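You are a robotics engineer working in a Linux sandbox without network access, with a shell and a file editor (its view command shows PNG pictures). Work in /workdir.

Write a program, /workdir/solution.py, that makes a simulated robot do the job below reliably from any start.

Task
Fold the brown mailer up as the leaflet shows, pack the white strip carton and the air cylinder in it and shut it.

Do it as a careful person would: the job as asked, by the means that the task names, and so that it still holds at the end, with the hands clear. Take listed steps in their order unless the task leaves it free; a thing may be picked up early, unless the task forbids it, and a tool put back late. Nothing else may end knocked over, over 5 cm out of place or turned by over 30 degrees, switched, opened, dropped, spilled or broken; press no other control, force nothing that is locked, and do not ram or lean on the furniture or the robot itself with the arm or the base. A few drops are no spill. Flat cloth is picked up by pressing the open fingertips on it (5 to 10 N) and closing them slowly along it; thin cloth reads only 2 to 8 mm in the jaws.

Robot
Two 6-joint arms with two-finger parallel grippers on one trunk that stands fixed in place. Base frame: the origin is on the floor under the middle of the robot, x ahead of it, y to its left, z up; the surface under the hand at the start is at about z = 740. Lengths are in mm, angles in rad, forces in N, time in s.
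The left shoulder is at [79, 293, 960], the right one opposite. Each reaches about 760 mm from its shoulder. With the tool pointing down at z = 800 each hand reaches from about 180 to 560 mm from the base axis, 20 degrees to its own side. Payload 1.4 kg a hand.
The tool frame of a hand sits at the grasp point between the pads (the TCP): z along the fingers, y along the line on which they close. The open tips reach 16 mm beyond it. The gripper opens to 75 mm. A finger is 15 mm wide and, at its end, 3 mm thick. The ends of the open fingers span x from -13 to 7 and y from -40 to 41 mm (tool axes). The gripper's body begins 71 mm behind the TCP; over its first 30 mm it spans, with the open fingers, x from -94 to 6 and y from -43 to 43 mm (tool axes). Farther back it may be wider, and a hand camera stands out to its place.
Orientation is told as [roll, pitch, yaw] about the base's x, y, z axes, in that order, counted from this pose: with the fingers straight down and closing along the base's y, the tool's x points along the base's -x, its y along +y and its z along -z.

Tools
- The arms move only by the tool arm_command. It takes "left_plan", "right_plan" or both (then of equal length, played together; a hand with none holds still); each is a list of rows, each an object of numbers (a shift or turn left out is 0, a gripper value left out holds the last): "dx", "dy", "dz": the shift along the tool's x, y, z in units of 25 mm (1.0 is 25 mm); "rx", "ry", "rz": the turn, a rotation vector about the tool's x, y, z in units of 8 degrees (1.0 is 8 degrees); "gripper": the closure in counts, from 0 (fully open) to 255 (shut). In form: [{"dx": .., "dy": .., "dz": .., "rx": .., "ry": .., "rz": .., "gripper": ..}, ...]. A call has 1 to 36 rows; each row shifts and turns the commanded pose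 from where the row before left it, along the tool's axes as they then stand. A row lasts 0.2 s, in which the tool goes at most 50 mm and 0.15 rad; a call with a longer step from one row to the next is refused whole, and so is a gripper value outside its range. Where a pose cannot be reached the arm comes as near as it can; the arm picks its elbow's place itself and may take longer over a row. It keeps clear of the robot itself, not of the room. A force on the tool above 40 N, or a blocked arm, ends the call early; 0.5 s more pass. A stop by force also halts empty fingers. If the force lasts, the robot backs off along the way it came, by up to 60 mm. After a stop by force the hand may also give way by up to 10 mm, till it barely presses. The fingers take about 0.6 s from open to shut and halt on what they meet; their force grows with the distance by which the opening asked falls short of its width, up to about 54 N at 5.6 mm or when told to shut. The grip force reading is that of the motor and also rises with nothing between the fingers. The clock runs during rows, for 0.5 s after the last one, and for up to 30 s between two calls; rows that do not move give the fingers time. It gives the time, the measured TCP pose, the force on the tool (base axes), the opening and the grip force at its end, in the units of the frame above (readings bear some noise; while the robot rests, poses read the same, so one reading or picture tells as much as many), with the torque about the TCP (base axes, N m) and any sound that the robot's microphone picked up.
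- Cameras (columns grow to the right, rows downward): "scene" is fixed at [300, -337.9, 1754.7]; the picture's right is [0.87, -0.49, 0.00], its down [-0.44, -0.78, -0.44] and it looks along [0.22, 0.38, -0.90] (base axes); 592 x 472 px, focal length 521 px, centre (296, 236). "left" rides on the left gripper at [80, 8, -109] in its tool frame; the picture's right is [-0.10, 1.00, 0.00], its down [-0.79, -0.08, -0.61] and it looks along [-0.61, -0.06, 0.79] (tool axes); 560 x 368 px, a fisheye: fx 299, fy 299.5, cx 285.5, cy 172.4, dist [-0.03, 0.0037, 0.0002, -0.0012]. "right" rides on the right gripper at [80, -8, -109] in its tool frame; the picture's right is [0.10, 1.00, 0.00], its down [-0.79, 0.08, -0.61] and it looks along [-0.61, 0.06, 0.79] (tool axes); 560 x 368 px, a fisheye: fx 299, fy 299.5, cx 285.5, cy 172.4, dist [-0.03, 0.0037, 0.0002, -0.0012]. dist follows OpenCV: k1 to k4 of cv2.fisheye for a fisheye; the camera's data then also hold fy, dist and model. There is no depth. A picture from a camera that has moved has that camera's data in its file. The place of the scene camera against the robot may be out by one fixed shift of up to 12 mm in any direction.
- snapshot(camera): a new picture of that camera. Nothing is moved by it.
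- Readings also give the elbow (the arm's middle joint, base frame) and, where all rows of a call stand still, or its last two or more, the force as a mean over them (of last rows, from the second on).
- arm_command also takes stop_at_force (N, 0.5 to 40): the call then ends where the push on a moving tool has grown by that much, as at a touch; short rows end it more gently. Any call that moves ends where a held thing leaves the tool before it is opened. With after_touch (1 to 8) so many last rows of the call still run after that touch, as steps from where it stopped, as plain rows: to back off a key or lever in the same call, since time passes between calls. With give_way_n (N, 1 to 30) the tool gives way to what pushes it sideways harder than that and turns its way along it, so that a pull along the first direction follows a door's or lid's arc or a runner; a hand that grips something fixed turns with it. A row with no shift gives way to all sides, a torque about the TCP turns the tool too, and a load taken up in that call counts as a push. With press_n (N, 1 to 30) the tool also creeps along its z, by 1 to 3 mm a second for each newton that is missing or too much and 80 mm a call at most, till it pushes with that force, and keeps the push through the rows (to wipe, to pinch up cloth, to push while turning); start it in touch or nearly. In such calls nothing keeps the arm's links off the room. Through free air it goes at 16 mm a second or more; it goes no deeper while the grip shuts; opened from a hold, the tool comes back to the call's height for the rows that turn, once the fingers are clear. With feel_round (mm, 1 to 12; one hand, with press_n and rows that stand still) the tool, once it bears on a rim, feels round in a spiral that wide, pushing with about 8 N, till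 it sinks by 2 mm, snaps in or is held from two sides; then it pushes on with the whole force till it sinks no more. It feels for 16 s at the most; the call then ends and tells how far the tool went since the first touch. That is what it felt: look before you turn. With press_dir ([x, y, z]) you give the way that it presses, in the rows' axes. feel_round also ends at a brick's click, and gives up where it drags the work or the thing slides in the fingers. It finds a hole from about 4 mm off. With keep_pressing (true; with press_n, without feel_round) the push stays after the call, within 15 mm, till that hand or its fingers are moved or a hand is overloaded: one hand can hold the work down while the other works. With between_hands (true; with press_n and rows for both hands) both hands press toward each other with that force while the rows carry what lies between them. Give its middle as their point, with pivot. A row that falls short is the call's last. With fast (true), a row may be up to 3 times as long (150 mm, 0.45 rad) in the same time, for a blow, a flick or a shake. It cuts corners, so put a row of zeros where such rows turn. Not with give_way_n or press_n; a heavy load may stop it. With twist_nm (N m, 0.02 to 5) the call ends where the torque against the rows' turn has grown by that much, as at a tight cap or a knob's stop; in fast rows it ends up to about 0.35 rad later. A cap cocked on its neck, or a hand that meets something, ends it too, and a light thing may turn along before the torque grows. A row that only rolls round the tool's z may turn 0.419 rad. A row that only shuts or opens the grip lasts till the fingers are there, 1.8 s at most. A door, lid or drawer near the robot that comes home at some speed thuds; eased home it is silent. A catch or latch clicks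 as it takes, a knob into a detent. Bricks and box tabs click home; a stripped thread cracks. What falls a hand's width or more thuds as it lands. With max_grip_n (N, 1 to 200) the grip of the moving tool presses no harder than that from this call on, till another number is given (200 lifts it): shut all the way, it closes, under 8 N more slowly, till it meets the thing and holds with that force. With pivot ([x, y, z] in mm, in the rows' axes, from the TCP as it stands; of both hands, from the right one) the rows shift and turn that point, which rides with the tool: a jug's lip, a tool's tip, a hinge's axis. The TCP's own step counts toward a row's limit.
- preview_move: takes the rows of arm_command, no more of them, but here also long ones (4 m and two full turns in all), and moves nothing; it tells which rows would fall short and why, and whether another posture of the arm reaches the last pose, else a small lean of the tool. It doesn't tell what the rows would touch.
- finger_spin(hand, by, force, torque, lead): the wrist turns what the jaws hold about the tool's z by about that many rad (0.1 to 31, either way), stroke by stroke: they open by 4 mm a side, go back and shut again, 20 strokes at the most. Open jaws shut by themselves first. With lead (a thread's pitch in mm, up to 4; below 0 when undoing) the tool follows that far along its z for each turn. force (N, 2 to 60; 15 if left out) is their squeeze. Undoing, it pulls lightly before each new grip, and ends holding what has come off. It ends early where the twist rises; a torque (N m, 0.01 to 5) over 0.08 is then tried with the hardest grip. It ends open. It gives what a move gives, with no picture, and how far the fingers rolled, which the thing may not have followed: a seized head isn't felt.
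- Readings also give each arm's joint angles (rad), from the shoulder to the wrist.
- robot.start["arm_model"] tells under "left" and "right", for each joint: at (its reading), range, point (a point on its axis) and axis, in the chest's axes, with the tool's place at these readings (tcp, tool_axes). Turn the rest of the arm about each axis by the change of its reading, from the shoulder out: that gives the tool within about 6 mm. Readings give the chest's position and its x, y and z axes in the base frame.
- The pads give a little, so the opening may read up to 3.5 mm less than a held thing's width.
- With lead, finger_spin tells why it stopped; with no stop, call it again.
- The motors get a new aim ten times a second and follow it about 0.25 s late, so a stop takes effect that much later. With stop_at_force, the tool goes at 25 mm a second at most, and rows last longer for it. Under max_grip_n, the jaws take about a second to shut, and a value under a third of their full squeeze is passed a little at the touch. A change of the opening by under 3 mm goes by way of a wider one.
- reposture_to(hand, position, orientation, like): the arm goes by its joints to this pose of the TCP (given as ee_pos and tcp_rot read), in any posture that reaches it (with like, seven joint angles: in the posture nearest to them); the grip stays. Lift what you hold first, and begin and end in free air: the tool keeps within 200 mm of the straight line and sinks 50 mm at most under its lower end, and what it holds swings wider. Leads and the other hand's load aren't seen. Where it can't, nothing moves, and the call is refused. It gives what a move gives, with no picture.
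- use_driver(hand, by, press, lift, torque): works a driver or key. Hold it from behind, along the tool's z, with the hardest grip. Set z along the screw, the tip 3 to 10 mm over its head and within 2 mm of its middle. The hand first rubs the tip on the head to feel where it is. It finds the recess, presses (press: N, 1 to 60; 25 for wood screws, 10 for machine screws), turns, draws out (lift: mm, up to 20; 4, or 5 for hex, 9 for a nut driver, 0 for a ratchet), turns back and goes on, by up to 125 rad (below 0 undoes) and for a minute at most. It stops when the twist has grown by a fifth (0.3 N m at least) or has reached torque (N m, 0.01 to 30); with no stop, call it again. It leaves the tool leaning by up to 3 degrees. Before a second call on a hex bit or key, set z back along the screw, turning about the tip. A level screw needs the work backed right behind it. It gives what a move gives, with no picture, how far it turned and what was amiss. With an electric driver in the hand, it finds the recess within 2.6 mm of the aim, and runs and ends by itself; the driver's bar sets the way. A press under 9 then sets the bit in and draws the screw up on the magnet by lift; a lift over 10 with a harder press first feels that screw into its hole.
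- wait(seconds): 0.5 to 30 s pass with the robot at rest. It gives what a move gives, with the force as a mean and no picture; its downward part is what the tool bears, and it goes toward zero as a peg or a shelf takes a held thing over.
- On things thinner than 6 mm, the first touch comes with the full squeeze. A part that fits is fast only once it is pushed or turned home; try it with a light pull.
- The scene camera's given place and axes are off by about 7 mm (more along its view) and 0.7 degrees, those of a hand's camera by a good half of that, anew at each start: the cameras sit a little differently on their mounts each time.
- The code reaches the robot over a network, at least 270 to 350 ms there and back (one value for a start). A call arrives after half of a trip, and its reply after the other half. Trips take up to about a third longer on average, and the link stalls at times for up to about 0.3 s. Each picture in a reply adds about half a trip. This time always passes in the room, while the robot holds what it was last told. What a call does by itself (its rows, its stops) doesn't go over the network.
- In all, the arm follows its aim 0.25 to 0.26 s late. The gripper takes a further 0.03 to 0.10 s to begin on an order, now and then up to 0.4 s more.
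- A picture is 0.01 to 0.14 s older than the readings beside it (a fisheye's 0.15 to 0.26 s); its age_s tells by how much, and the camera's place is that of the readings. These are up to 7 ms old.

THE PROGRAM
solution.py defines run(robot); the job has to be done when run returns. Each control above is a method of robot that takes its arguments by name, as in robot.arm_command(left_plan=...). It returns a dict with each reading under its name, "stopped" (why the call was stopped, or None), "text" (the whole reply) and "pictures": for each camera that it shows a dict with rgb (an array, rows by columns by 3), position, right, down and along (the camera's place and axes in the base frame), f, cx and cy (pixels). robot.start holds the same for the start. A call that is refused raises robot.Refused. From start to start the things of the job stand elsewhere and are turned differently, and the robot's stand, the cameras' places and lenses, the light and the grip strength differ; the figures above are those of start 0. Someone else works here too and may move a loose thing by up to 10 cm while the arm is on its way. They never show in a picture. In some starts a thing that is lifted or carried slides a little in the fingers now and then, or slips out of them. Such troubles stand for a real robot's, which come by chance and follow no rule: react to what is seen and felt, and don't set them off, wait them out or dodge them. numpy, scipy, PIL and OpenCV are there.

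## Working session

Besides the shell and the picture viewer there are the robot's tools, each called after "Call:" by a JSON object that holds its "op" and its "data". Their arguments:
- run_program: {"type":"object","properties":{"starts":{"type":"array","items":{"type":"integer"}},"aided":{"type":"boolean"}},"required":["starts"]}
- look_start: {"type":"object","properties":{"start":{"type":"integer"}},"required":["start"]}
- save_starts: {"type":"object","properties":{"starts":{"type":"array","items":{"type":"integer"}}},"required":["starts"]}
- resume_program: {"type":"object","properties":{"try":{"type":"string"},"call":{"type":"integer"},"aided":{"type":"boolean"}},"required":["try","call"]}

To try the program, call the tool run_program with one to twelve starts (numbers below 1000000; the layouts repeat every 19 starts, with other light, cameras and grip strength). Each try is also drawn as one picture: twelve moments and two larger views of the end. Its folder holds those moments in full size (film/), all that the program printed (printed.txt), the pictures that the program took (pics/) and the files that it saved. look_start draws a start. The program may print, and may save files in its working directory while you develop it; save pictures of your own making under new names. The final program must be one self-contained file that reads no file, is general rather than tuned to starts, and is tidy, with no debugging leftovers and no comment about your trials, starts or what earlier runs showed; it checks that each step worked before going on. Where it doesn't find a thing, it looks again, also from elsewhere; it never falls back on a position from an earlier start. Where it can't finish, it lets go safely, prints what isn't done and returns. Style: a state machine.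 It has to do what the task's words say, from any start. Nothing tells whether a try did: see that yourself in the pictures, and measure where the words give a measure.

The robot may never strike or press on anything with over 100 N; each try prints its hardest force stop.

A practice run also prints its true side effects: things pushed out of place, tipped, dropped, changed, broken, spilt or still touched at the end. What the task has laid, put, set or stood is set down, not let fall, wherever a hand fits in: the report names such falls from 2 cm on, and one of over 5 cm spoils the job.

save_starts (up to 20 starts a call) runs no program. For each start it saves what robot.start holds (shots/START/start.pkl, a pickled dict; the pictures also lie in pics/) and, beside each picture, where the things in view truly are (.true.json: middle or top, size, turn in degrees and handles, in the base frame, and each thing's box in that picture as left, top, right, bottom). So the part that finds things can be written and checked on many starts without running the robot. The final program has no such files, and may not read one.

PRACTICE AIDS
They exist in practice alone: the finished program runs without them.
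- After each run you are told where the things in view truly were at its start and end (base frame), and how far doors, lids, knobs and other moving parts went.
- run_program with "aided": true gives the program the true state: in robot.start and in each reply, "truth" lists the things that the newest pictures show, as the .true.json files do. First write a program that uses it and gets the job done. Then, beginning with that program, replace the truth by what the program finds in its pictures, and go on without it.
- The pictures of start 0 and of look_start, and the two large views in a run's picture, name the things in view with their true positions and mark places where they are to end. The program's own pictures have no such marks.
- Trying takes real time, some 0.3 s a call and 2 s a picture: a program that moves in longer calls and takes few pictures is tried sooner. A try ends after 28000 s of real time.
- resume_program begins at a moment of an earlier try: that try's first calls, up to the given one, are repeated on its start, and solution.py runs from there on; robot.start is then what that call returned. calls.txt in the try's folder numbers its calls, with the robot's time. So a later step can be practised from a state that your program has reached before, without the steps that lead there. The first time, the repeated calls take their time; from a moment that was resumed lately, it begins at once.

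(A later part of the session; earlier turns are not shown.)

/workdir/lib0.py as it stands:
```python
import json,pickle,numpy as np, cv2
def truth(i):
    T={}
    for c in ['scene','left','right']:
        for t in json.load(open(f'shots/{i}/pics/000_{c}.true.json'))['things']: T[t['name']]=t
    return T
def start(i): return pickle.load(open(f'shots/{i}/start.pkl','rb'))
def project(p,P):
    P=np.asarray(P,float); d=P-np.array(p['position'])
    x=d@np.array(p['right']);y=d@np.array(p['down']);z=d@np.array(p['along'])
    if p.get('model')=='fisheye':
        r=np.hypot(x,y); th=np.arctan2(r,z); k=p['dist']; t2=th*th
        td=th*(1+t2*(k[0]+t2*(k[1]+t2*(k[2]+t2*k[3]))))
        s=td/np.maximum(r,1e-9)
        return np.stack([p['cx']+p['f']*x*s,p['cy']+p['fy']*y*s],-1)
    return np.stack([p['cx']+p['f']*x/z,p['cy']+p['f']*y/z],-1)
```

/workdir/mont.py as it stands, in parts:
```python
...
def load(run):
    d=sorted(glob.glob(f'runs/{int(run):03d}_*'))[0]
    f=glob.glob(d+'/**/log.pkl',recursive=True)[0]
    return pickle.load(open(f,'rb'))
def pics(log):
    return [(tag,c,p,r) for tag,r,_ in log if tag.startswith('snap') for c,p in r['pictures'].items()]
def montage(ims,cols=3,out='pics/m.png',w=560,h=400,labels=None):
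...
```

Call:
{"op": "run_program", "data": {"starts": [12,12], "aided": true}}

```text
start 12: the program ran to its end; ended at 531 s after 232 calls; force stops 0; side effects: spares box left front ear is still touched; spares box left roll is still touched; spares box left inner is still touched; picture: runs/051_start12/film.png
truly, at the start (base frame, mm): brown mailer middle [295.0, -13.0, 741.0], turned -88.0 degrees; white strip carton middle [498.0, -335.0, 750.0], turned -36.0 degrees; brown mailer inside top [299.0, -12.0, 743.0], turned -88.0 degrees; air cylinder middle [407.0, 323.0, 749.0], turned 85.0 degrees; green plug gauge middle [432.0, -528.0, 782.0], turned -90.0 degrees; red plug gauge middle [432.0, -458.0, 782.0], turned -90.0 degrees; yellow oil bottle middle [462.0, -602.0, 790.0], turned -90.0 degrees; brown mailer left outer wall middle [290.0, 122.0, 741.0], turned to -0.0 degrees (shut 90.0, open 0.0); brown mailer left wall top middle [289.0, 157.0, 741.0], turned to 0.0 degrees (shut 90.0, open 0.0); brown mailer left back ear middle [380.0, 116.0, 741.0], turned to 0.0 degrees (shut 90.0, open 0.0); brown mailer left inner wall middle [288.0, 191.0, 741.0], turned to 0.0 degrees (shut 90.0, open 0.0); brown mailer left front ear middle [202.0, 111.0, 741.0], turned to -0.0 degrees (shut 90.0, open 0.0); brown mailer back wall middle [385.0, -10.0, 741.0], turned to -0.0 degrees (shut 90.0, open 0.0); brown mailer left lid wing middle [471.0, 108.0, 741.0], turned to 0.0 degrees (shut 90.0, open 0.0); brown mailer front wall middle [204.0, -15.0, 741.0], turned to 0.0 degrees (shut 90.0, open 0.0); brown mailer lid middle [474.0, -7.0, 741.0], turned to -0.0 degrees (shut 90.0, open 0.0)
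truly, at the end (base frame, mm): brown mailer middle [368.0, -115.0, 741.0], turned -92.0 degrees; white strip carton middle [547.0, -303.0, 750.0], turned 0.0 degrees; brown mailer inside top [372.0, -115.0, 743.0], turned -92.0 degrees; air cylinder middle [532.0, 323.0, 749.0], turned 90.0 degrees; brown mailer left inner wall middle [373.0, 27.0, 783.0], turned to 125.8 degrees (shut 90.0, open 0.0); brown mailer left outer wall middle [373.0, 18.0, 753.0], turned to 21.0 degrees (shut 90.0, open 0.0); brown mailer left wall top middle [374.0, 51.0, 765.0], turned to 1.8 degrees (shut 90.0, open 0.0); brown mailer left front ear middle [334.0, -6.0, 774.0], turned to 72.9 degrees (shut 90.0, open 0.0); brown mailer right front ear middle [327.0, -217.0, 774.0], turned to 80.3 degrees (shut 90.0, open 0.0); brown mailer right outer wall middle [363.0, -249.0, 742.0], turned to 0.0 degrees (shut 90.0, open 0.0); brown mailer right back ear middle [432.0, -218.0, 781.0], turned to 86.8 degrees (shut 90.0, open 0.0); brown mailer right wall top middle [361.0, -284.0, 742.0], turned to 0.7 degrees (shut 90.0, open 0.0); brown mailer left back ear middle [440.0, -13.0, 780.0], turned to 79.5 degrees (shut 90.0, open 0.0); brown mailer right inner wall middle [360.0, -319.0, 742.0], turned to 0.8 degrees (shut 90.0, open 0.0); brown mailer front wall middle [305.0, -112.0, 773.0], turned to 83.4 degrees (shut 90.0, open 0.0); brown mailer back wall middle [452.0, -118.0, 760.0], turned to 36.3 degrees (shut 90.0, open 0.0)
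truly, parts that move: brown mailer left outer wall turns from 90 (shut) to 0 (open) degrees: -0 at the start, -0 to 74.8 on the way, 21 at the end; brown mailer left wall top turns from 90 (shut) to 0 (open) degrees: 0 at the start, -3.4 to 14.6 on the way, 1.8 at the end; brown mailer left back ear turns from 90 (shut) to 0 (open) degrees: 0 at the start, -7.9 to 135.3 on the way, 79.5 at the end; brown mailer left inner wall turns from 90 (shut) to 0 (open) degrees: 0 at the start, -0.5 to 125.8 on the way, 125.8 at the end; brown mailer left front ear turns from 90 (shut) to 0 (open) degrees: -0 at the start, -2.8 to 148.3 on the way, 72.9 at the end; brown mailer back wall turns from 90 (shut) to 0 (open) degrees: -0 at the start, -0.1 to 138.7 on the way, 36.3 at the end; brown mailer left lid wing turns from 90 (shut) to 0 (open) degrees: 0 at the start, -0.1 to 4.9 on the way, 1.2 at the end; brown mailer front wall turns from 90 (shut) to 0 (open) degrees: 0 at the start, 0 to 135.9 on the way, 83.4 at the end
6
193 scoop:4 r(-6,-220,4)d(4,-9,1)F(2,-6,3)w56 Lo=22
194 scoop:8 r(-6,-255,20)d(-3,2,-0)F(1,0,-2)w56
195 take_edge:10 r(-6,-246,14)d(-0,-1,4)F(-2,-0,0)w0 M(367,-112,-2.2)
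196 take_edge:11 r(-6,-235,0)d(3,18,4)F(-2,-1,2)w0 RBe=104
197 take_edge:12 r(-6,-232,32)d(2,10,7)F(-3,-0,1)w0 M(368,-112,-1.9) B=34 RBe=101
198 take_edge:14 r(-6,-194,74)d(-1,-2,-1)F(2,-1,-1)w0 B=37 RBe=84
199 take_edge:15 r(-6,-251,45)d(0,-0,4)F(-2,1,1)w0 B=38 LFe=74
200 scoop:3 r(-6,-245,4)d(2,-3,3)F(3,-1,0)w56 M(368,-112,-2.1)
201 scoop:4 r(-6,-220,4)d(4,-10,1)F(3,-6,1)w56
202 scoop:8 r(-6,-255,20)d(0,0,1)F(-2,1,0)w56
203 take_edge:10 r(-6,-246,14)d(3,-1,4)F(-3,-0,2)w0 M(368,-113,-2.3)
204 take_edge:11 r(-6,-235,0)d(5,18,7)F(3,0,-1)w0 RBe=103
205 take_edge:12 r(-6,-232,32)d(3,11,6)F(-3,1,2)w0 M(368,-113,-2.2) B=33
206 take_edge:14 r(-6,-194,74)d(-0,-2,-2)F(1,-1,-2)w0 B=37 RBe=85
207 take_edge:15 r(-6,-251,45)d(1,3,2)F(-1,1,0)w0
208 scoop:3 r(-6,-245,4)d(5,-3,2)F(-0,-0,1)w55
209 scoop:4 r(-6,-220,4)d(5,-11,1)F(3,-7,0)w55 F=83
210 scoop:8 r(-6,-255,20)d(-1,0,2)F(-3,2,0)w55
211 take_edge:10 r(-6,-246,14)d(5,-1,5)F(0,-1,1)w0
212 take_edge:11 r(-6,-235,0)d(2,20,7)F(0,-0,1)w0 B=39 RBe=106
213 take_edge:12 r(-6,-232,32)d(1,11,8)F(-7,2,1)w0 M(368,-113,-1.9) B=33 RBe=102
214 take_edge:14 r(-6,-194,74)d(2,-3,-3)F(2,-1,-1)w0 M(368,-113,-2.1) B=36 RBe=86
215 take_edge:15 r(-6,-251,45)d(0,-0,2)F(-2,2,1)w0
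216 scoop:3 r(-6,-245,4)d(2,-1,1)F(0,-1,0)w56 M(368,-114,-2.1) Lo=21
217 scoop:4 r(-6,-220,4)d(4,-5,1)F(1,-3,2)w56 M(368,-114,-1.9)
218 pinch:2 r(-6,-203,55)d(4,-2,-1)F(3,-1,-2)w56 M(368,-114,-2.1) B=37
219 pinch:3 r(-6,-203,55)d(2,-2,-2)F(0,-0,-2)w0g38 M(368,-114,-2.2) B=38 LFe=73 Li=126
220 pinch:6 r(-6,-203,55)d(4,1,8)F(-1,0,1)w56
221 scoop:8 r(-6,-255,20)d(-1,2,2)F(-4,2,1)w56
222 take_edge:10 r(-6,-246,14)d(3,-1,4)F(3,-0,-1)w0
223 take_edge:11 r(-6,-235,0)d(1,19,4)F(-3,-1,2)w0 RBe=106
224 take_edge:12 r(-6,-232,32)d(2,11,7)F(-4,0,1)w0 B=33 RBe=104
225 take_edge:14 r(-6,-194,74)d(1,-2,-1)F(1,0,-1)w0 M(368,-114,-2.3) B=35 RBe=87
226 take_edge:15 r(-6,-251,45)d(1,1,4)F(1,-1,-1)w0
227 scoop:3 r(-6,-245,4)d(2,-1,3)F(-0,-1,1)w55
228 scoop:4 r(-6,-220,4)d(2,-5,1)F(2,-1,0)w55
229 pinch:2 r(-6,-203,55)d(4,-2,-1)F(3,-1,-4)w55 M(368,-115,-2.3) B=36
230 pinch:3 r(-6,-203,55)d(2,-2,-1)F(0,1,-1)w0g40
231 pinch:6 r(-6,-203,55)d(2,6,16)F(0,0,4)w55
232 scoop:8 r(-6,-255,20)d(-0,1,2)F(-3,2,1)w55
ERROR Trouble('an edge of the blank could not be lifted') [('run', 961), ('crease_side', 812), ('take_edge', 633)]
```

```bash
cd /workdir; ls runs | tail -3; sed -n '/== .* ears/,$p' runs/051_start12/printed.txt | cut -c1-170 | head -110
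```

```text
049_start12
050_start12
051_start12
== 99 ears t=218
100 ears:2 l(-40,200,130)d(1,2,3)F(-0,2,1)w0 r(-40,-200,130)d(-1,-1,-1)F(2,1,0)w41 M(371,13,0.0)
101 hold:3 l(-14,8,17)d(-2,5,1)F(-2,0,2)w0 M(371,13,0.3) B=75
102 hold:4 l(-14,8,3)d(-3,10,-4)F(-3,4,24)w0
103 front_ear:3 r(-82,-142,22)d(-2,-0,1)F(0,-1,2)w0
104 front_ear:5 r(-26,-119,31)d(-4,-1,-1)F(-2,-1,1)w0
105 front_ear:7 r(-32,-71,30)d(-4,-0,1)F(1,-2,1)w0
106 front_ear:8 #18 scene F=72 LFe=-1 RFe=143
107 front_ear:9 M(372,13,0.3)
108 front_ear:11 r(-29,-166,41)d(-0,-0,-1)F(-4,2,1)w0 RFe=85
109 back_ear:3 r(87,-142,22)d(-3,0,-4)F(-3,-1,1)w0 M(372,12,0.3)
110 back_ear:5 r(30,-121,37)d(-2,1,-1)F(3,-1,-1)w0 B=79 RBe=69
111 back_ear:7 r(39,-68,35)d(12,-3,9)F(-4,-1,3)w0 B=57 RBe=133
112 back_ear:8 #19 scene Rt=1
113 back_ear:9
114 back_ear:11 r(13,-166,51)d(-3,0,-3)F(-1,1,-1)w0 B=66 RBe=79
115 true_see:1 #20 scene
   see M(372,12,0.3) B=66 flap=-1 F=72 LBe=-1 LFe=-1 lid=7 RBe=79 RFe=85 Rt=1
116 ears:2 l(-40,200,130)d(-1,-1,-3)F(0,-0,-1)w0 r(-40,-200,130)d(-1,-2,-1)F(2,-0,0)w0 M(372,12,0.0)
117 hold:3 r(-14,-8,17)d(-2,0,0)F(-1,-1,2)w0 M(372,12,0.3) B=66 F=72 lid=7
118 hold:4 r(-14,-8,3)d(-3,-7,-4)F(-2,-3,19)w0
119 front_ear:3 l(-85,142,18)d(1,-1,1)F(0,-1,3)w0
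120 front_ear:5 l(-31,119,36)d(-3,0,-1)F(-2,1,0)w0 F=77 LFe=60
121 front_ear:7 l(-37,71,34)d(-5,-1,-0)F(0,1,2)w0 F=70 LFe=148 Rt=1
122 front_ear:8 #21 scene
123 front_ear:9
124 front_ear:11 l(-34,166,45)d(-0,0,0)F(-3,-3,1)w0 LFe=88
125 back_ear:3 l(89,142,17)d(2,0,0)F(6,3,-2)w0
126 back_ear:5 l(36,121,41)d(-4,-1,1)F(3,2,-2)w0 B=77 LBe=68
127 back_ear:7 l(44,68,38)d(13,4,7)F(-2,1,-1)w0 B=56 flap=-1 LBe=135
128 back_ear:8 #22 scene
129 back_ear:9 M(372,12,0.2)
130 back_ear:11 l(19,166,55)d(-3,-1,-1)F(1,-0,-1)w0 B=65 LBe=80
131 true_see:1 #23 scene
   see M(372,12,0.2) B=65 flap=-1 F=70 LBe=80 LFe=88 lid=7 RBe=79 RFe=85 Rt=1
132 nudge_wal:4 l(116,108,87)d(-4,1,1)F(-3,-0,1)w0 flap=-1
133 nudge_wal:6 l(63,108,103)d(1,3,-4)F(-1,-0,-0)w0 B=92 Lw=5 lid=6
134 nudge_wal:8 l(93,170,97)d(-0,-0,-2)F(3,1,-0)w0 B=81 Lw=2 lid=7
135 nudge_wal:11 l(-92,70,38)d(-1,2,0)F(-2,2,0)w0
136 nudge_wal:13 l(-63,70,48)d(2,-1,1)F(-3,-0,-0)w0 M(373,12,0.2) F=92
137 nudge_wal:15 l(-78,90,95)d(-1,1,-1)F(-0,-0,-1)w0 F=81
138 true_see:1 #24 scene flap=-1
   see M(373,12,0.2) B=81 flap=-1 F=81 LBe=80 LFe=88 Lw=2 lid=7 RBe=79 RFe=85 Rt=1
== 138 crease_side left t=330
139 crease_si:6 l(-6,245,100)d(-1,-1,1)F(-5,0,1)w0
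140 take_edge:10 l(-6,246,14)d(0,2,2)F(-3,-1,1)w0
141 take_edge:11 l(-6,235,0)d(2,-4,2)F(-1,5,2)w0
142 take_edge:12 l(-6,232,32)d(4,-13,6)F(-0,-0,0)w0 Li=1 Lt=1
143 take_edge:14 l(-6,194,74)d(0,0,-3)F(5,3,-1)w0
144 take_edge:15 l(-6,251,45)d(0,-3,1)F(-1,-0,0)w0 Lw=1
145 scoop:3 l(-6,245,4)d(4,1,1)F(1,1,1)w56
146 scoop:4 l(-6,220,4)d(2,12,-1)F(2,8,0)w56
147 scoop:8 l(-6,255,20)d(2,-0,0)F(-1,-1,0)w56 Lo=1
148 take_edge:10 l(-6,246,14)d(1,2,2)F(-1,-1,2)w0
149 take_edge:11 l(-6,235,0)d(1,-4,1)F(-1,7,5)w0 M(373,12,0.3) Lo=0
150 take_edge:12 l(-6,232,32)d(2,-2,1)F(-0,3,2)w0 M(373,11,0.3) Li=7 Lo=9 Lt=8
151 take_edge:14 l(-6,194,74)d(2,6,-6)F(1,3,-0)w0 Li=11 Lo=24 Lt=12
152 take_edge:15 l(-6,251,45)d(1,-2,1)F(-2,-1,1)w0 Li=0 Lo=6
153 scoop:3 l(-6,245,4)d(2,3,-0)F(1,1,-0)w56
154 scoop:4 l(-6,220,4)d(2,2,-1)F(1,0,0)w56
155 pinch:2 l(-6,203,55)d(2,1,-3)F(2,1,-2)w56 Li=2 Lo=14 Lt=2
156 pinch:3 l(-6,203,55)d(2,1,-3)F(1,-0,-1)w2g53 Li=7 Lo=21 Lt=7
157 crease_si:10 l(-6,118,114)d(-0,6,-3)F(3,0,-0)w2g53 M(373,12,0.0 t0 z1) B=79 LBe=85 Li=5 Lo=75 Lt=6
158 crease_si:11 #25 scene
159 crease_si:12 M(373,12,0.2) LBe=86
160 crease_si:14 l(-6,184,72)d(1,-1,2)F(0,-0,4)w2g53 M(373,12,0.0) LBe=80 Li=22 Lo=29 Lt=15
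161 crease_si:15 r(-40,-200,130)d(1,-3,-4)F(0,0,0)w0 Lo=28 Lt=14
162 crease_si:17 l(-6,149,46)d(1,2,-5)F(-2,2,2)w2g53 M(374,10,0.5 t0 z1) Li=106 Lt=11
163 crease_si:18 #26 scene RFe=85 Rt=1
164 crease_si:19 F=80 Li=107 Lo=0 Lt=10
165 crease_si:21 l(-6,145,85)d(0,1,-3)F(1,0,-1)w2g53 M(372,7,0.0 t1 z3) Li=74 Lo=29 Lt=4 RBe=78 Ro=1
166 crease_si:23 l(-20,215,150)d(2,-1,-1)F(1,-0,0)w46 M(372,5,0.0) Li=61 Lo=20 Lt=1
167 true_see:1 #27 scene
   see M(372,5,0.0) B=81 flap=-1 F=81 LBe=80 LFe=88 Li=61 Lo=20 Lt=1 Lw=1 lid=7 RBe=78 RFe=85 Ro=1 Rt=1
== 167 roll_side left t=396
168 hold:3 r(-14,-8,17)d(2,-4,0)F(-2,-3,1)w0 B=78 F=80 lid=7
169 hold:4 r(-14,-8,3)d(-2,-9,-4)F(-1,-1,17)w0
170 roll_side:8 l(-6,205,4)d(3,1,2)F(-0,-0,2)w70 Lo=15
171 roll_side:10 l(-6,148,18)d(-0,2,-4)F(4,1,-2)w70 Li=60 Lo=23
172 roll_side:12 l(-6,107,49)d(1,15,-11)F(-1,9,3)w71g7 M(373,3,-0.2) B=77 LBe=81 Li=68 Lo=60 Lt=-3 RFe=84
173 roll_side:13 #28 scene
174 roll_side:15 l(-6,106,49)d(-2,0,-2)F(-1,6,1)w61g52 M(373,2,0.5 t4 z5) LBe=84 Li=91 Lo=73
175 roll_side:16 #29 scene M(373,2,0.3 t4 z5)
176 roll_side:18 l(-6,105,26)d(7,1,12)F(-2,1,9)w61g52 M(373,2,0.3) LBe=80 Li=107 Lo=59 Lt=4
177 roll_side:19 #30 scene M(373,2,0.1)
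178 roll_side:20 l(-6,105,26)d(7,2,12)F(-3,2,8)w61g52 Li=108
179 roll_side:21 l(-6,105,26)d(7,3,11)F(-1,2,13)w61g52 M(373,2,0.0) Lo=58
180 roll_side:22 l(-6,105,26)d(7,3,11)F(-1,2,9)w61g52
181 roll_side:23 l(-16,105,91)d(9,-1,-14)F(6,-4,-14)w62g52 M(368,16,2.0 t8 z15) B=76 LBe=82 Li=92 Lo=66 Lt=1 Ro=8
182 true_see:1 #31 scene M(368,17,1.7 t8 z15)
   see M(368,17,1.7) B=76 flap=-1 F=80 LBe=82 LFe=88 Li=92 Lo=66 Lt=1 Lw=1 lid=7 RBe=78 RFe=85 Ro=8 Rt=1
== 182 crease_side right t=423
183 crease_si:4 l(-40,200,130)d(0,-1,-1)F(1,-1,-2)w62 r(-40,-200,130)d(-1,-2,3)F(-3,2,-1)w0 M(296,117,-8.1 t19 z55) flap=-1 LBe=80 Li=93 Lo=44 Lt=2 Ri=2
184 hold:3 l(-14,8,17)d(6,-0,5)F(-2,2,2)w62 M(360,-102,-2.6 t1 z2) LFe=82 Li=117 Lo=29 Lt=6 RBe=78 Ro=1
185 hold:4 l(-14,8,3)d(11,-1,9)F(-5,8,24)w62 M(366,-111,-2.7) F=81 LFe=76 Li=123 Lo=24 Lt=4
186 crease_si:6 r(-6,-245,100)d(-3,2,3)F(-5,0,-0)w0 Li=124 Lo=23 Lt=3 Ri=1
187 take_edge:10 r(-6,-246,14)d(-4,-0,3)F(2,-0,-1)w0 M(366,-111,-2.8) B=58 F=82 lid=8 Rw=-2
188 take_edge:11 r(-6,-235,0)d(-2,17,4)F(-3,0,2)w0 M(366,-111,-2.6) B=54 RBe=107
189 take_edge:12 r(-6,-232,32)d(2,11,6)F(-5,1,1)w0 M(367,-111,-2.3) B=33 LFe=75 Li=125 lid=7 RBe=102
190 take_edge:14 r(-6,-194,74)d(1,-2,-3)F(2,-2,-1)w0 M(367,-112,-2.3) B=40 Lt=2 RBe=82
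191 take_edge:15 r(-6,-251,45)d(2,1,1)F(-3,2,2)w0
192 scoop:3 r(-6,-245,4)d(2,-2,1)F(1,-1,1)w56
193 scoop:4 r(-6,-220,4)d(4,-9,1)F(2,-6,3)w56 Lo=22
194 scoop:8 r(-6,-255,20)d(-3,2,-0)F(1,0,-2)w56
195 take_edge:10 r(-6,-246,14)d(-0,-1,4)F(-2,-0,0)w0 M(367,-112,-2.2)
196 take_edge:11 r(-6,-235,0)d(3,18,4)F(-2,-1,2)w0 RBe=104
197 take_edge:12 r(-6,-232,32)d(2,10,7)F(-3,-0,1)w0 M(368,-112,-1.9) B=34 RBe=101
198 take_edge:14 r(-6,-194,74)d(-1,-2,-1)F(2,-1,-1)w0 B=37 RBe=84
199 take_edge:15 r(-6,-251,45)d(0,-0,4)F(-2,1,1)w0 B=38 LFe=74
200 scoop:3 r(-6,-245,4)d(2,-3,3)F(3,-1,0)w56 M(368,-112,-2.1)
```

```bash
cd /workdir; python3 - <<'E'
from mont import *
P=pics(load(51))
ims=[P[i][2]['rgb'] for i in (27,28,29,30)]
from lib0 import project
c=project(P[27][2],[372,60,780]).astype(int)
montage([a[max(c[1]-90,0):c[1]+90,max(c[0]-120,0):c[0]+120] for a in ims],2,w=720,h=540)
E
ls runs/051_start12/film
```

```text
00_0s.png
01_38s.png
02_69s.png
03_116s.png
04_157s.png
05_209s.png
06_281s.png
07_330s.png
08_373s.png
09_413s.png
10_446s.png
11_531s.png
```

View /workdir/pics/m.png

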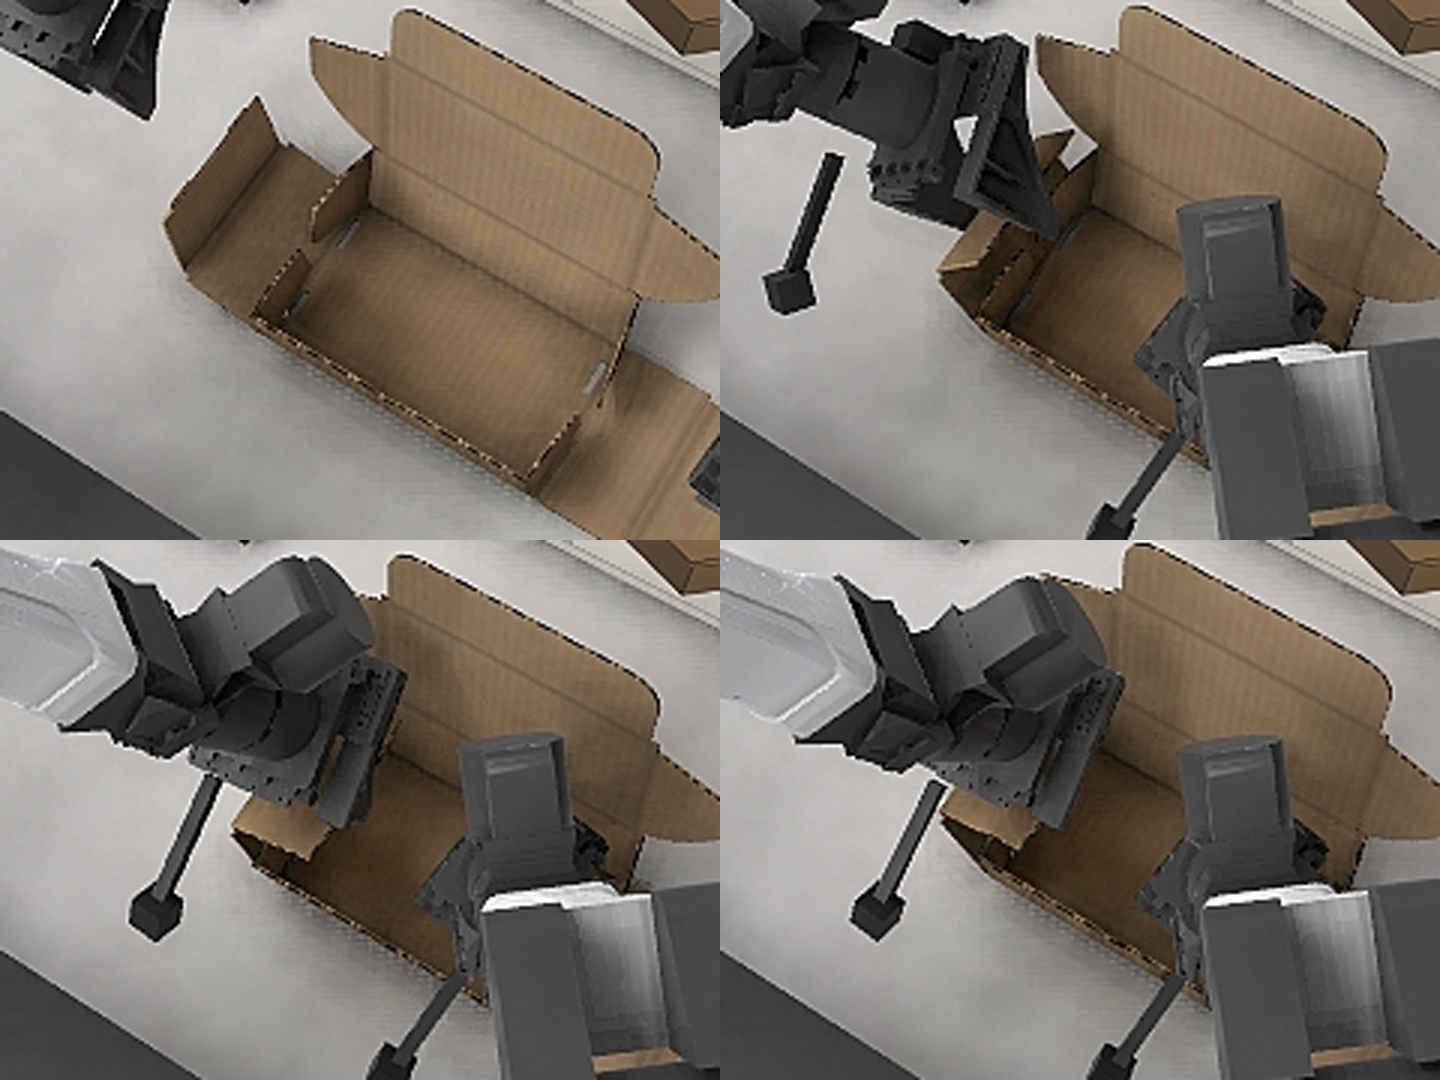

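```bash
cd /workdir; cat vis0.py; cat old/t6.py; cat old/e1.py; ls old shots
```

```text
from kin import *
def lens(p, P):
    """Pixels of points given in the camera's own axes."""
    x, y, z = P[..., 0], P[..., 1], P[..., 2]
    if p.get('model') == 'fisheye':
        r = np.hypot(x, y); th = np.arctan2(r, z); k = p['dist']; t2 = th * th
        s = th * (1 + t2 * (k[0] + t2 * (k[1] + t2 * (k[2] + t2 * k[3])))) / np.maximum(r, 1e-9)
        return np.stack([p['cx'] + p['f'] * x * s, p['cy'] + p['fy'] * y * s], -1)
    return np.stack([p['cx'] + p['f'] * x / z, p['cy'] + p['f'] * y / z], -1)
def cam_pose(p):
    u, _, vt = np.linalg.svd(np.array([p['right'], p['down'], p['along']]).T)
    return pose(p['position'], u @ vt)
def sample(im, uv):
    uv = uv.astype(np.float32)
    return cv2.remap(im, uv[..., 0], uv[..., 1], cv2.INTER_LINEAR, borderMode=cv2.BORDER_CONSTANT, borderValue=0)
HALF=[(-121.5,10),(-121.5,100),(-119,100),(-119,132),(-106,155),(-65,155),(-63,152),(-63,100),(-59,100),(-59,166.4),(-54,166.4),(-54,235),(54,235),(54,166.4),(59,166.4),(59,100),(63,100),(63,152),(65,155),(106,155),(119,132),(119,100),(122,100),(122,92),(126,92),(129,106),(140,122),(156,135),(174,145),(211,145),(229,92),(237,92),(237,88),(275,88),(288,83),(293,70),(293,0)]
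def outline(step=6):
    P=[];N=[]
    for a,b in zip(HALF,HALF[1:]):
        a=np.array(a,float);b=np.array(b,float);L=np.linalg.norm(b-a)
        if L<12 or (a[0]==b[0] and abs(a[0]) in(59,63)): continue
        n=int(L/step); d=(b-a)/L
        for k in range(n):
            q=a+d*L*(k+.5)/n
            if q[1]>230 and 17<abs(q[0])<45: continue
            for s in(1,-1): P.append([q[0],s*q[1],0]); N.append([-d[1],s*d[0],0])
    return np.array(P),np.array(N)
OP,ON=outline()
def edges(p,X,rad):
    """X: blank in camera"""
    im=p['rgb'].astype(np.float32)
    eye=inv(X)[:3,3]
    P=OP.copy(); P[:,2]=np.where(((eye-P)*ON).sum(1)>0,0.0,2.5)
    uv=lens(p,apply(X,P)); t=lens(p,apply(X,P+np.cross(ON,[0,0,1])))-uv
    n=np.stack([t[:,1],-t[:,0]],1); n/=np.linalg.norm(n,axis=1)[:,None]
    n*=np.sign(((lens(p,apply(X,P+ON))-uv)*n).sum(1))[:,None]
    s=np.arange(-rad-4,rad+4.01,.5)
    prof=sample(im,uv[:,None]+n[:,None]*s[None,:,None])
    br=np.log((prof[...,0]+8)/(prof[...,2]+8)); lum=prof.mean(-1)
    k=6
    ker=np.r_[np.ones(k),0,-np.ones(k)]/k
    g=ndimage.correlate1d(br,ker,axis=1); g[:,:8]=0; g[:,-8:]=0
    j=np.clip(g.argmax(1),8,len(s)-9); i=np.arange(len(P))
    ok=(g[i,j]>0.2)&(lum[i,j+8]>0.95*lum[i,j-8])&(lum[i,j-8]>40)
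    # sub-pixel on blue channel
    B=prof[...,2]; w=np.arange(-6,7); seg=B[i[:,None],j[:,None]+w]
    d=np.clip(np.diff(seg,axis=1),0,None)**2; off=(d*(w[:-1]+.5)).sum(1)/(d.sum(1)+1e-6)
    e=uv+n*(s[j]+off*.5)[:,None]
    return P[ok],e[ok],n[ok]
def fit(p,X,rads=(30,20,10,5,3)):
    for rad in rads:
        P,e,n=edges(p,X,rad)
        f=lambda v:np.r_[((lens(p,apply(twist(v)@X,P))-e)*n).sum(1),v[:3]/50,v[3:]/.3]
        o=least_squares(f,np.zeros(6),loss='cauchy',f_scale=max(.6,rad/5),x_scale=[1,1,1,.005,.005,.005])
        X=twist(o.x)@X
    return X,o.fun[:-6],(P,e,n)

def find_tip(p, uv):
    """The end of the dark finger that is expected near pixel uv."""
    k = 4
    x0, y0 = int(uv[0]) - 28, int(uv[1]) - 24
    g = cv2.resize(p['rgb'][y0:y0 + 60, x0:x0 + 56].astype(np.float32).max(-1), None, fx=k, fy=k, interpolation=cv2.INTER_CUBIC)
    dark = np.percentile(g[-8 * k:], 10)
    light = np.percentile(g[:30 * k], 20)
    if light < dark * 1.5 + 15:
        return None
    for _ in range(2):
        lab, n = ndimage.label(g < (dark + light) / 2)
        if n == 0:
            return None
        ys, xs = np.nonzero(lab == np.bincount(lab[-1][lab[-1] > 0], minlength=1).argmax())
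        top = ys.min()
        near = ys < top + 3 * k
        x = xs[near].mean()
        if top < 5 * k or np.ptp(xs[near]) > 10 * k:
            return None
        light = np.median(g[top - 4 * k:top - 2 * k, max(0, int(x) - 3 * k):int(x) + 3 * k])
    return np.array([x0 + (x + .5) / k - .5, y0 + top / k - .5])
from vis0 import *
from mont import *
exec(open('mot0.py').read()); exec(open('arm1.py').read())
np.set_printoptions(linewidth=200,suppress=True)
log=load(3); s=log[0][1]; M=mailer_frame(s)
res=pickle.load(open('cal3.pkl','rb')); out={}
for h in('left','right'):
    m=Model(s,h); D=[]
    for c,p,r,X,(Q,e,n) in res:
        if c!=h: continue
        q=np.array(r[h+'_joint angles'])[JOINTS]
        f=lambda v:((lens(p,apply(twist(v)@X,Q))-e)*n).sum(1)
        J=np.array([(f(np.eye(6)[k]*1e-4)-f(np.zeros(6)))/1e-4 for k in range(6)]).T
        cov=np.linalg.inv(J.T@J)*1.0+np.diag([.5,.5,.5,.002,.002,.002])**2
        D.append((q,m.load(q),X,np.linalg.cholesky(np.linalg.inv(cov)).T))
        if len(D)==1: p0=p; tips=np.array([find_tip(p,u) for u in lens(p,apply(inv(m.cam0),TIPS))])
    def F(u):
        e=ERR_MEAN+u*ERR_SIGMA; o=[u,(lens(p0,apply(inv(m.cam(e)),TIPS))-tips).ravel()*3]
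        for q,g,X,L in D:
            E=inv(m.tool(q,e,g)@m.cam(e))@M@inv(X); o.append(L@np.r_[E[:3,3],rotvec(E[:3,:3])])
        return np.concatenate(o)
    o=least_squares(F,np.zeros(24)); m.err=ERR_MEAN+o.x*ERR_SIGMA; print(o.cost,o.x.round(1))
    out[h]=m.err.round(5).tolist()
    T=pose([400,0,760],DOWN); q,miss=m.solve(T,D[0][0]); print(miss,gap(m.tool(q),T))
open('cal12.py','w').write('\nCAL=%r\n'%out)

def run(robot):
    b = Bot(robot)
    M = mailer_frame(robot.start)
    C = {h: Chain(robot.start['arm_model'][h], np.array(robot.start['chest position'])) for h in ('left', 'right')}
    park = {'left': pose([280, 330, 950], DOWN), 'right': pose([280, -330, 950], DOWN)}
    b.go(left=park['left'], right=park['right'])
    b.snap('scene')
    L = [(360,60,900,0,0,0),(360,60,820,0,0,0),(300,120,820,-45,0,0),(300,60,820,-90,0,0),(300,80,800,-90,30,0),(300,120,800,-90,55,0),
         (300,120,820,-45,0,35),(400,80,820,-45,0,-30),(430,100,820,-100,20,0),(440,0,830,-45,20,0),(330,-60,830,-45,20,0),(260,0,830,-20,0,0),(330,80,830,45,0,0),(360,60,900,0,0,0)]
    for h, s in (('left', 1), ('right', -1)):
        for x, y, z, yaw, tilt, roll in L:
            T = pose([x, s * y, z], rz(s * yaw) @ ry(-tilt) @ rx(s * roll) @ DOWN)
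            q, e = C[h].ik(T, np.array(b.r[h + '_joint angles'])[JOINTS])
            if e[0] > 1:
                print('skip', h, x, y, z, yaw, tilt, roll); continue
            b.go(**{h: T}, hold=2)
            b.snap(h, 'cal')
        b.go(**{h: park[h]})
    # look at the other gripper
    b.go(left=pose([330, 120, 900], rz(-90) @ ry(-50) @ DOWN), right=pose([330, -50, 830], DOWN), hold=2)
    b.snap('left', 'side'); b.snap('scene')
    b.go(right=pose([330, -50, 830], rz(90) @ DOWN), hold=2)
    b.snap('left', 'front')
    b.go(right=pose([330, -50, 830], rz(90) @ DOWN), hold=4, grip={'right': 255})
    b.snap('left', 'front shut'); b.snap('right', 'shut')
    b.go(right=pose([330, -50, 830], rz(0) @ DOWN), hold=2)
    b.snap('left', 'side shut')
    b.save()
old:
bot1.py
cal3.pkl
dry.py
e1.py
e10.py
e11.py
e12.py
e13.py
e14.py
e2.py
e3.py
e4.py
e5.py
e6.py
e7.py
e8.py
e9.py
e_job_v1.py
mk.sh
p1.py
ph.py
plan.py
prof.py
rect.py
t1.py
t10.py
t2.py
t3.py
t3b.py
t4.py
t5.py
t6.py
t7.py
t8.py
t9.py

shots:
0
1
10
11
12
13
14
15
16
17
18
2
3
4
5
6
7
8
9
```

```bash
cd /workdir; python3 - <<'E'
from lib0 import *
from mont import montage
montage([start(i)['pictures']['scene']['rgb'] for i in range(19)],5,w=400,h=320,labels=[str(i) for i in range(19)])
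E
```

```text
(no output)
```

View /workdir/pics/m.png

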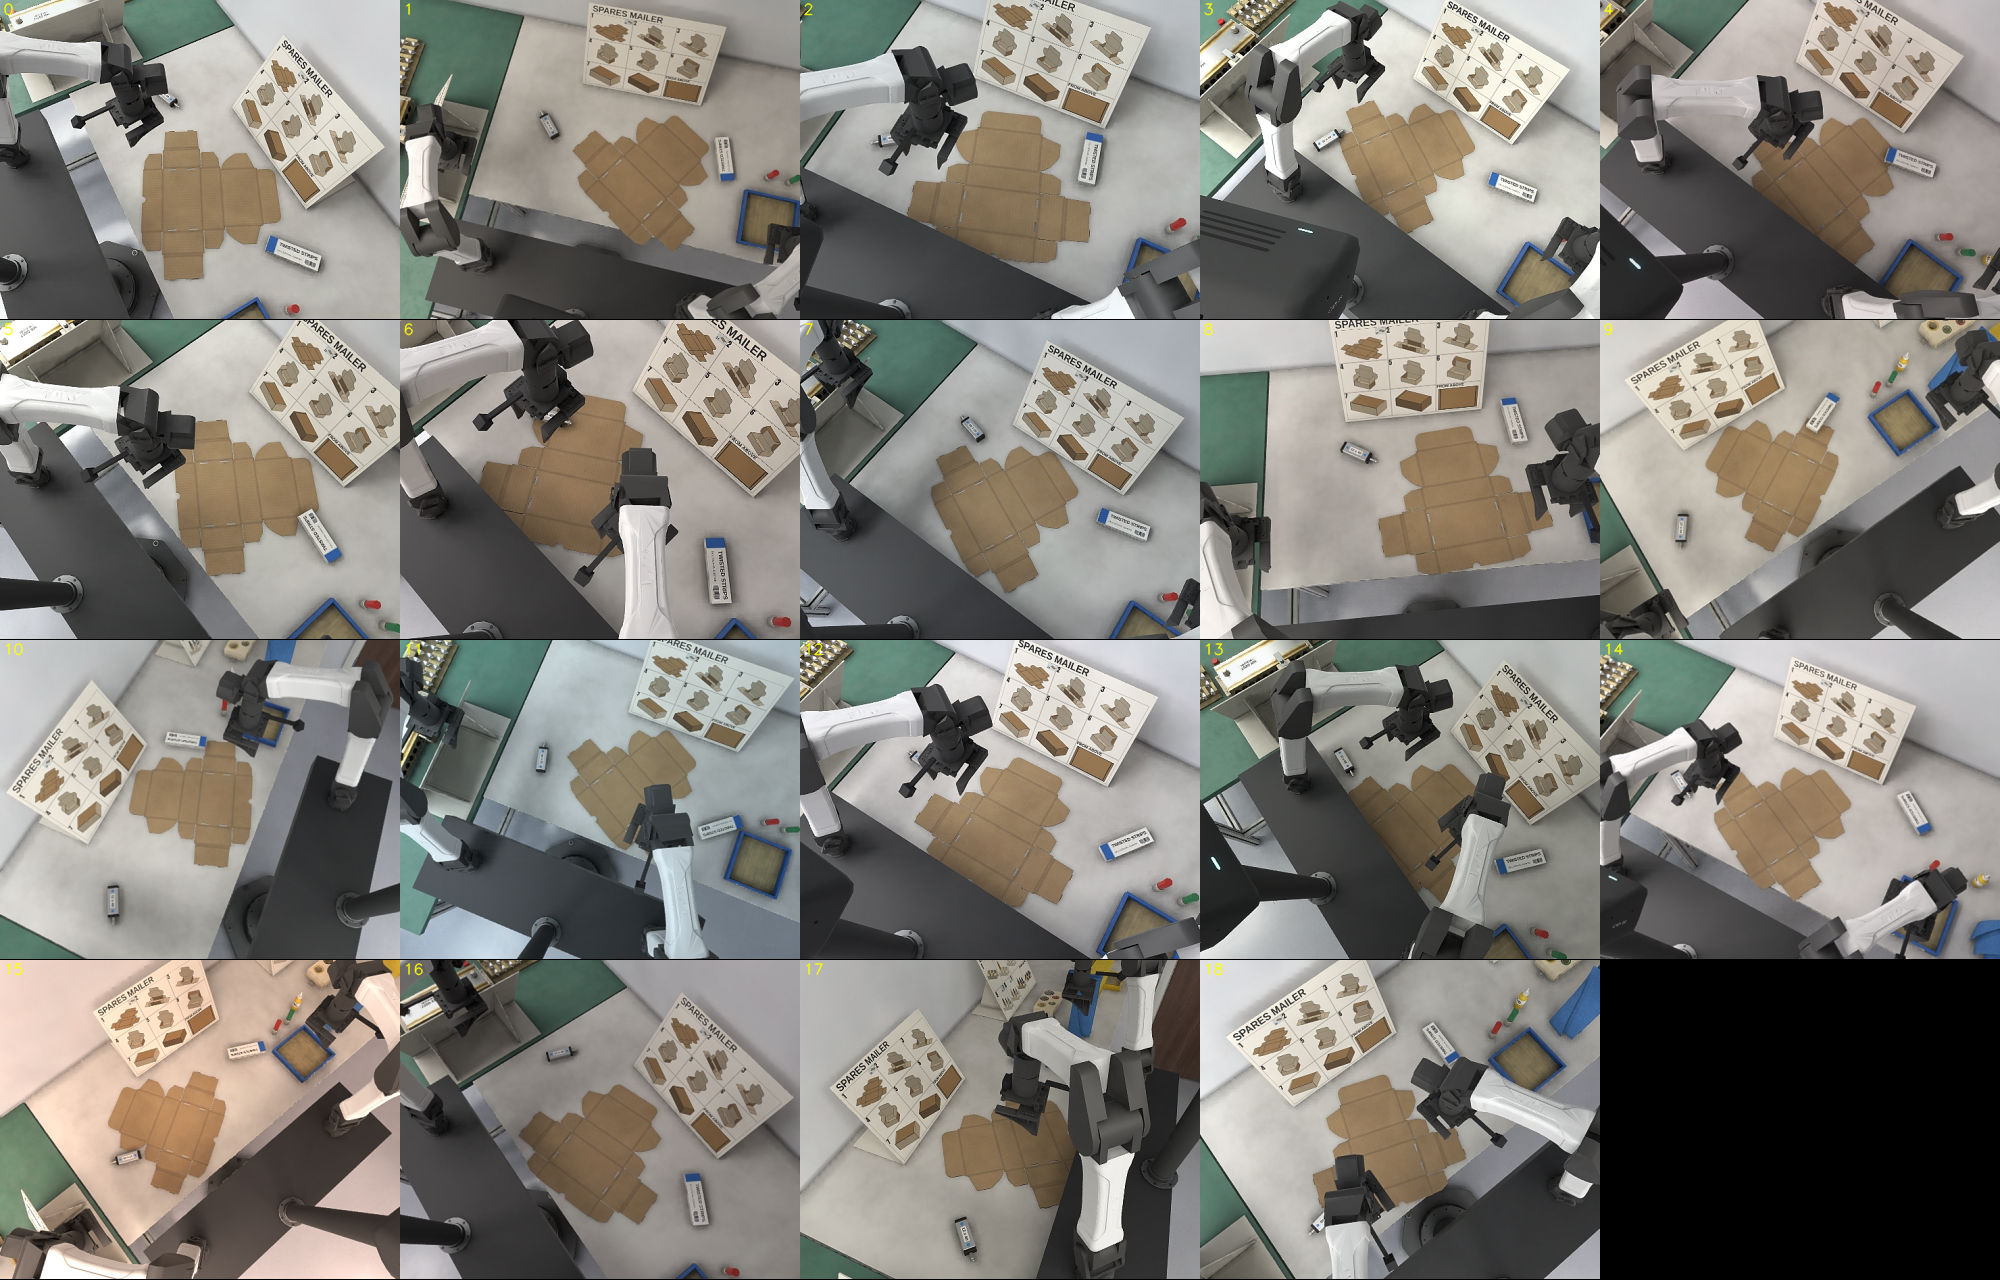

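```bash
cd /workdir; python3 - <<'E'
from mont import *
from lib0 import *
log=load(51)
print(log[2][0], {k:(list(v) if k=='pictures' else '') for k,v in log[2][1].items()})
for tag,c,p,r in pics(log)[:4]: print(tag,c,{k:v for k,v in p.items() if k!='rgb'})
ims=[]
def rect(p,c,yaw,z,w=220,h=110,s=.5):
    u,v=np.meshgrid(np.arange(-w/2,w/2,s),np.arange(h/2,-h/2,-s)); a=np.radians(yaw)
    P=np.stack([c[0]+u*np.cos(a)-v*np.sin(a),c[1]+u*np.sin(a)+v*np.cos(a),0*u+z],-1)
    uv=project(p,P).astype(np.float32); return cv2.remap(p['rgb'],uv[...,0],uv[...,1],cv2.INTER_CUBIC)
for tag,c,p,r in pics(log)[1:3]:
    for t in r['truth']:
        if t['name'] in('white strip carton','air cylinder'): ims.append(rect(p,t['centre'],t['yaw'],760)); print(t)
for i in (1,4,7,9,15,11,10):
    T=truth(i)
    for n in ('white strip carton','air cylinder'):
        if n in T: ims.append(rect(start(i)['pictures']['scene'],T[n]['centre'],T[n]['yaw'],760))
montage(ims,4,w=440,h=220)
for i in range(19): s=start(i); print(i,np.round(s['chest position']),np.round(s['left_ee_pos']),np.round(s['right_ee_pos']),np.round(s['left_tcp_rot'],2),np.round(s['right_tcp_rot'],2))
E
```

```text
go 2 pick:8 {'stopped': '', 'text': '', 'time_s': '', 'left_ee_pos': '', 'left_tcp_rot': '', 'left_force': '', 'left_moment': '', 'left_width': '', 'left_grasp_force': '', 'left_joint angles': '', 'left_elbow': '', 'right_ee_pos': '', 'right_tcp_rot': '', 'right_force': '', 'right_moment': '', 'right_width': '', 'right_grasp_force': '', 'right_joint angles': '', 'right_elbow': '', 'chest position': '', 'chest axes': '', 'truth': '', 'pictures': [], 'arm_model': '', "right joints allow a turn about the tool's z of": ''}
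snap 1 true_see:1 scene {'position': array([  37.7, -208.8, 1784.8]), 'right': array([ 0.5271, -0.8498,  0.    ]), 'down': array([-0.7773, -0.4822, -0.404 ]), 'along': array([ 0.3433,  0.213 , -0.9147]), 'f': 552.4, 'cx': 296.0, 'cy': 236.0, 'age_s': 0.115}
snap 3 true_see:1 right {'position': array([ 401.6, -282.1,  938.6]), 'right': array([ 0.4285,  0.8998, -0.0817]), 'down': array([ 0.6318, -0.2338,  0.7391]), 'along': array([ 0.646 , -0.3683, -0.6687]), 'f': 299.0, 'cx': 285.5, 'cy': 172.4, 'fy': 299.5, 'dist': array([-0.03  ,  0.0037,  0.0002, -0.0012]), 'model': 'fisheye', 'age_s': 0.185}
snap 13 true_see:1 left {'position': array([397.7, 240.8, 959.3]), 'right': array([-0.9782,  0.1959,  0.0696]), 'down': array([0.1995, 0.7901, 0.5797]), 'along': array([ 0.0586,  0.5809, -0.8119]), 'f': 299.0, 'cx': 285.5, 'cy': 172.4, 'fy': 299.5, 'dist': array([-0.03  ,  0.0037,  0.0002, -0.0012]), 'model': 'fisheye', 'age_s': 0.207}
snap 22 true_see:1 scene {'position': array([  37.7, -208.8, 1784.8]), 'right': array([ 0.5271, -0.8498,  0.    ]), 'down': array([-0.7773, -0.4822, -0.404 ]), 'along': array([ 0.3433,  0.213 , -0.9147]), 'f': 552.4, 'cx': 296.0, 'cy': 236.0, 'age_s': 0.087}
{'name': 'white strip carton', 'centre': [498.0, -335.0, 750.0], 'size': [150.0, 45.0, 20.0], 'yaw': -36.0, 'tilt': 0, 'foot_top_z': [740.0, 760.0]}
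{'name': 'air cylinder', 'centre': [407.0, 323.0, 749.0], 'size': [113.0, 32.0, 19.0], 'yaw': 85.0, 'tilt': 0, 'foot_top_z': [740.0, 759.0]}
{'name': 'white strip carton', 'centre': [547.0, -303.0, 750.0], 'size': [150.0, 45.0, 20.0], 'yaw': 0.0, 'tilt': 0, 'foot_top_z': [740.0, 760.0]}
{'name': 'air cylinder', 'centre': [407.0, 323.0, 749.0], 'size': [113.0, 32.0, 19.0], 'yaw': 85.0, 'tilt': 0, 'foot_top_z': [740.0, 759.0]}
0 [  0.  -0. 960.] [355. 174. 952.] [ 269. -458.  950.] [ 0.  0. -0.] [-0.  0. -0.]
1 [ -0.  -0. 960.] [284. 430. 950.] [ 236. -496.  984.] [ 0.01 -0.    0.  ] [-0.02  0.   -0.  ]
2 [ -0.  -0. 960.] [264.  65. 980.] [ 292. -562.  952.] [-0.02 -0.   -0.  ] [-0.01 -0.   -0.  ]
3 [  0.  -0. 960.] [376. 328. 950.] [ 304. -388.  948.] [-0. -0. -0.] [-0.02  0.01  0.  ]
4 [  0.  -0. 960.] [268.  56. 951.] [ 296. -557.  951.] [ 0. -0.  0.] [-0.01  0.   -0.  ]
5 [  0.   0. 960.] [260.  82. 998.] [ 256. -473.  987.] [-0.01  0.   -0.  ] [-0.02  0.   -0.  ]
6 [  0.   0. 960.] [320. 232. 976.] [267. -56. 951.] [-0.01 -0.    0.  ] [0. 0. 0.]
7 [ -0.  -0. 960.] [324. 530. 955.] [ 334. -522.  951.] [ 0.01 -0.01  0.  ] [-0.02  0.   -0.  ]
8 [  0.  -0. 960.] [276. 448. 948.] [ 334. -213.  951.] [ 0.01 -0.    0.  ] [ 0.01 -0.01  0.  ]
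9 [  0.  -0. 960.] [246. 487. 950.] [ 276. -442.  987.] [0.01 0.01 0.  ] [-0.02 -0.   -0.  ]
10 [  0.  -0. 960.] [ 304.  396. 1023.] [ 348. -331.  951.] [ 0.01 -0.01  0.  ] [0.   0.   0.01]
11 [  0.  -0. 960.] [361. 480. 972.] [ 291. -165. 1018.] [ 0. -0. -0.] [0. 0. 0.]
12 [ -0.  -0. 960.] [310. 120. 984.] [ 320. -537.  950.] [0.01 0.01 0.  ] [-0.02  0.   -0.  ]
13 [ -0.  -0. 960.] [350. 182. 951.] [ 311. -121.  951.] [ 0.  0. -0.] [-0.01 -0.    0.  ]
14 [ -0.  -0. 960.] [362. 158. 951.] [ 258. -464.  989.] [-0.  0.  0.] [-0.01  0.01  0.  ]
15 [ -0.  -0. 960.] [ 242.  486. 1013.] [ 279. -440.  994.] [0.02 0.   0.  ] [-0.02 -0.   -0.  ]
16 [  0.  -0. 960.] [265. 457. 999.] [ 259. -468.  983.] [ 0.01 -0.    0.  ] [-0.02 -0.   -0.  ]
17 [ -0.   0. 960.] [269.  45. 976.] [ 280. -575.  951.] [-0.01  0.   -0.  ] [-0.01  0.   -0.  ]
18 [  0.  -0. 960.] [308. 131. 952.] [ 359. -166.  951.] [ 0.   -0.01 -0.  ] [0. 0. 0.]
```

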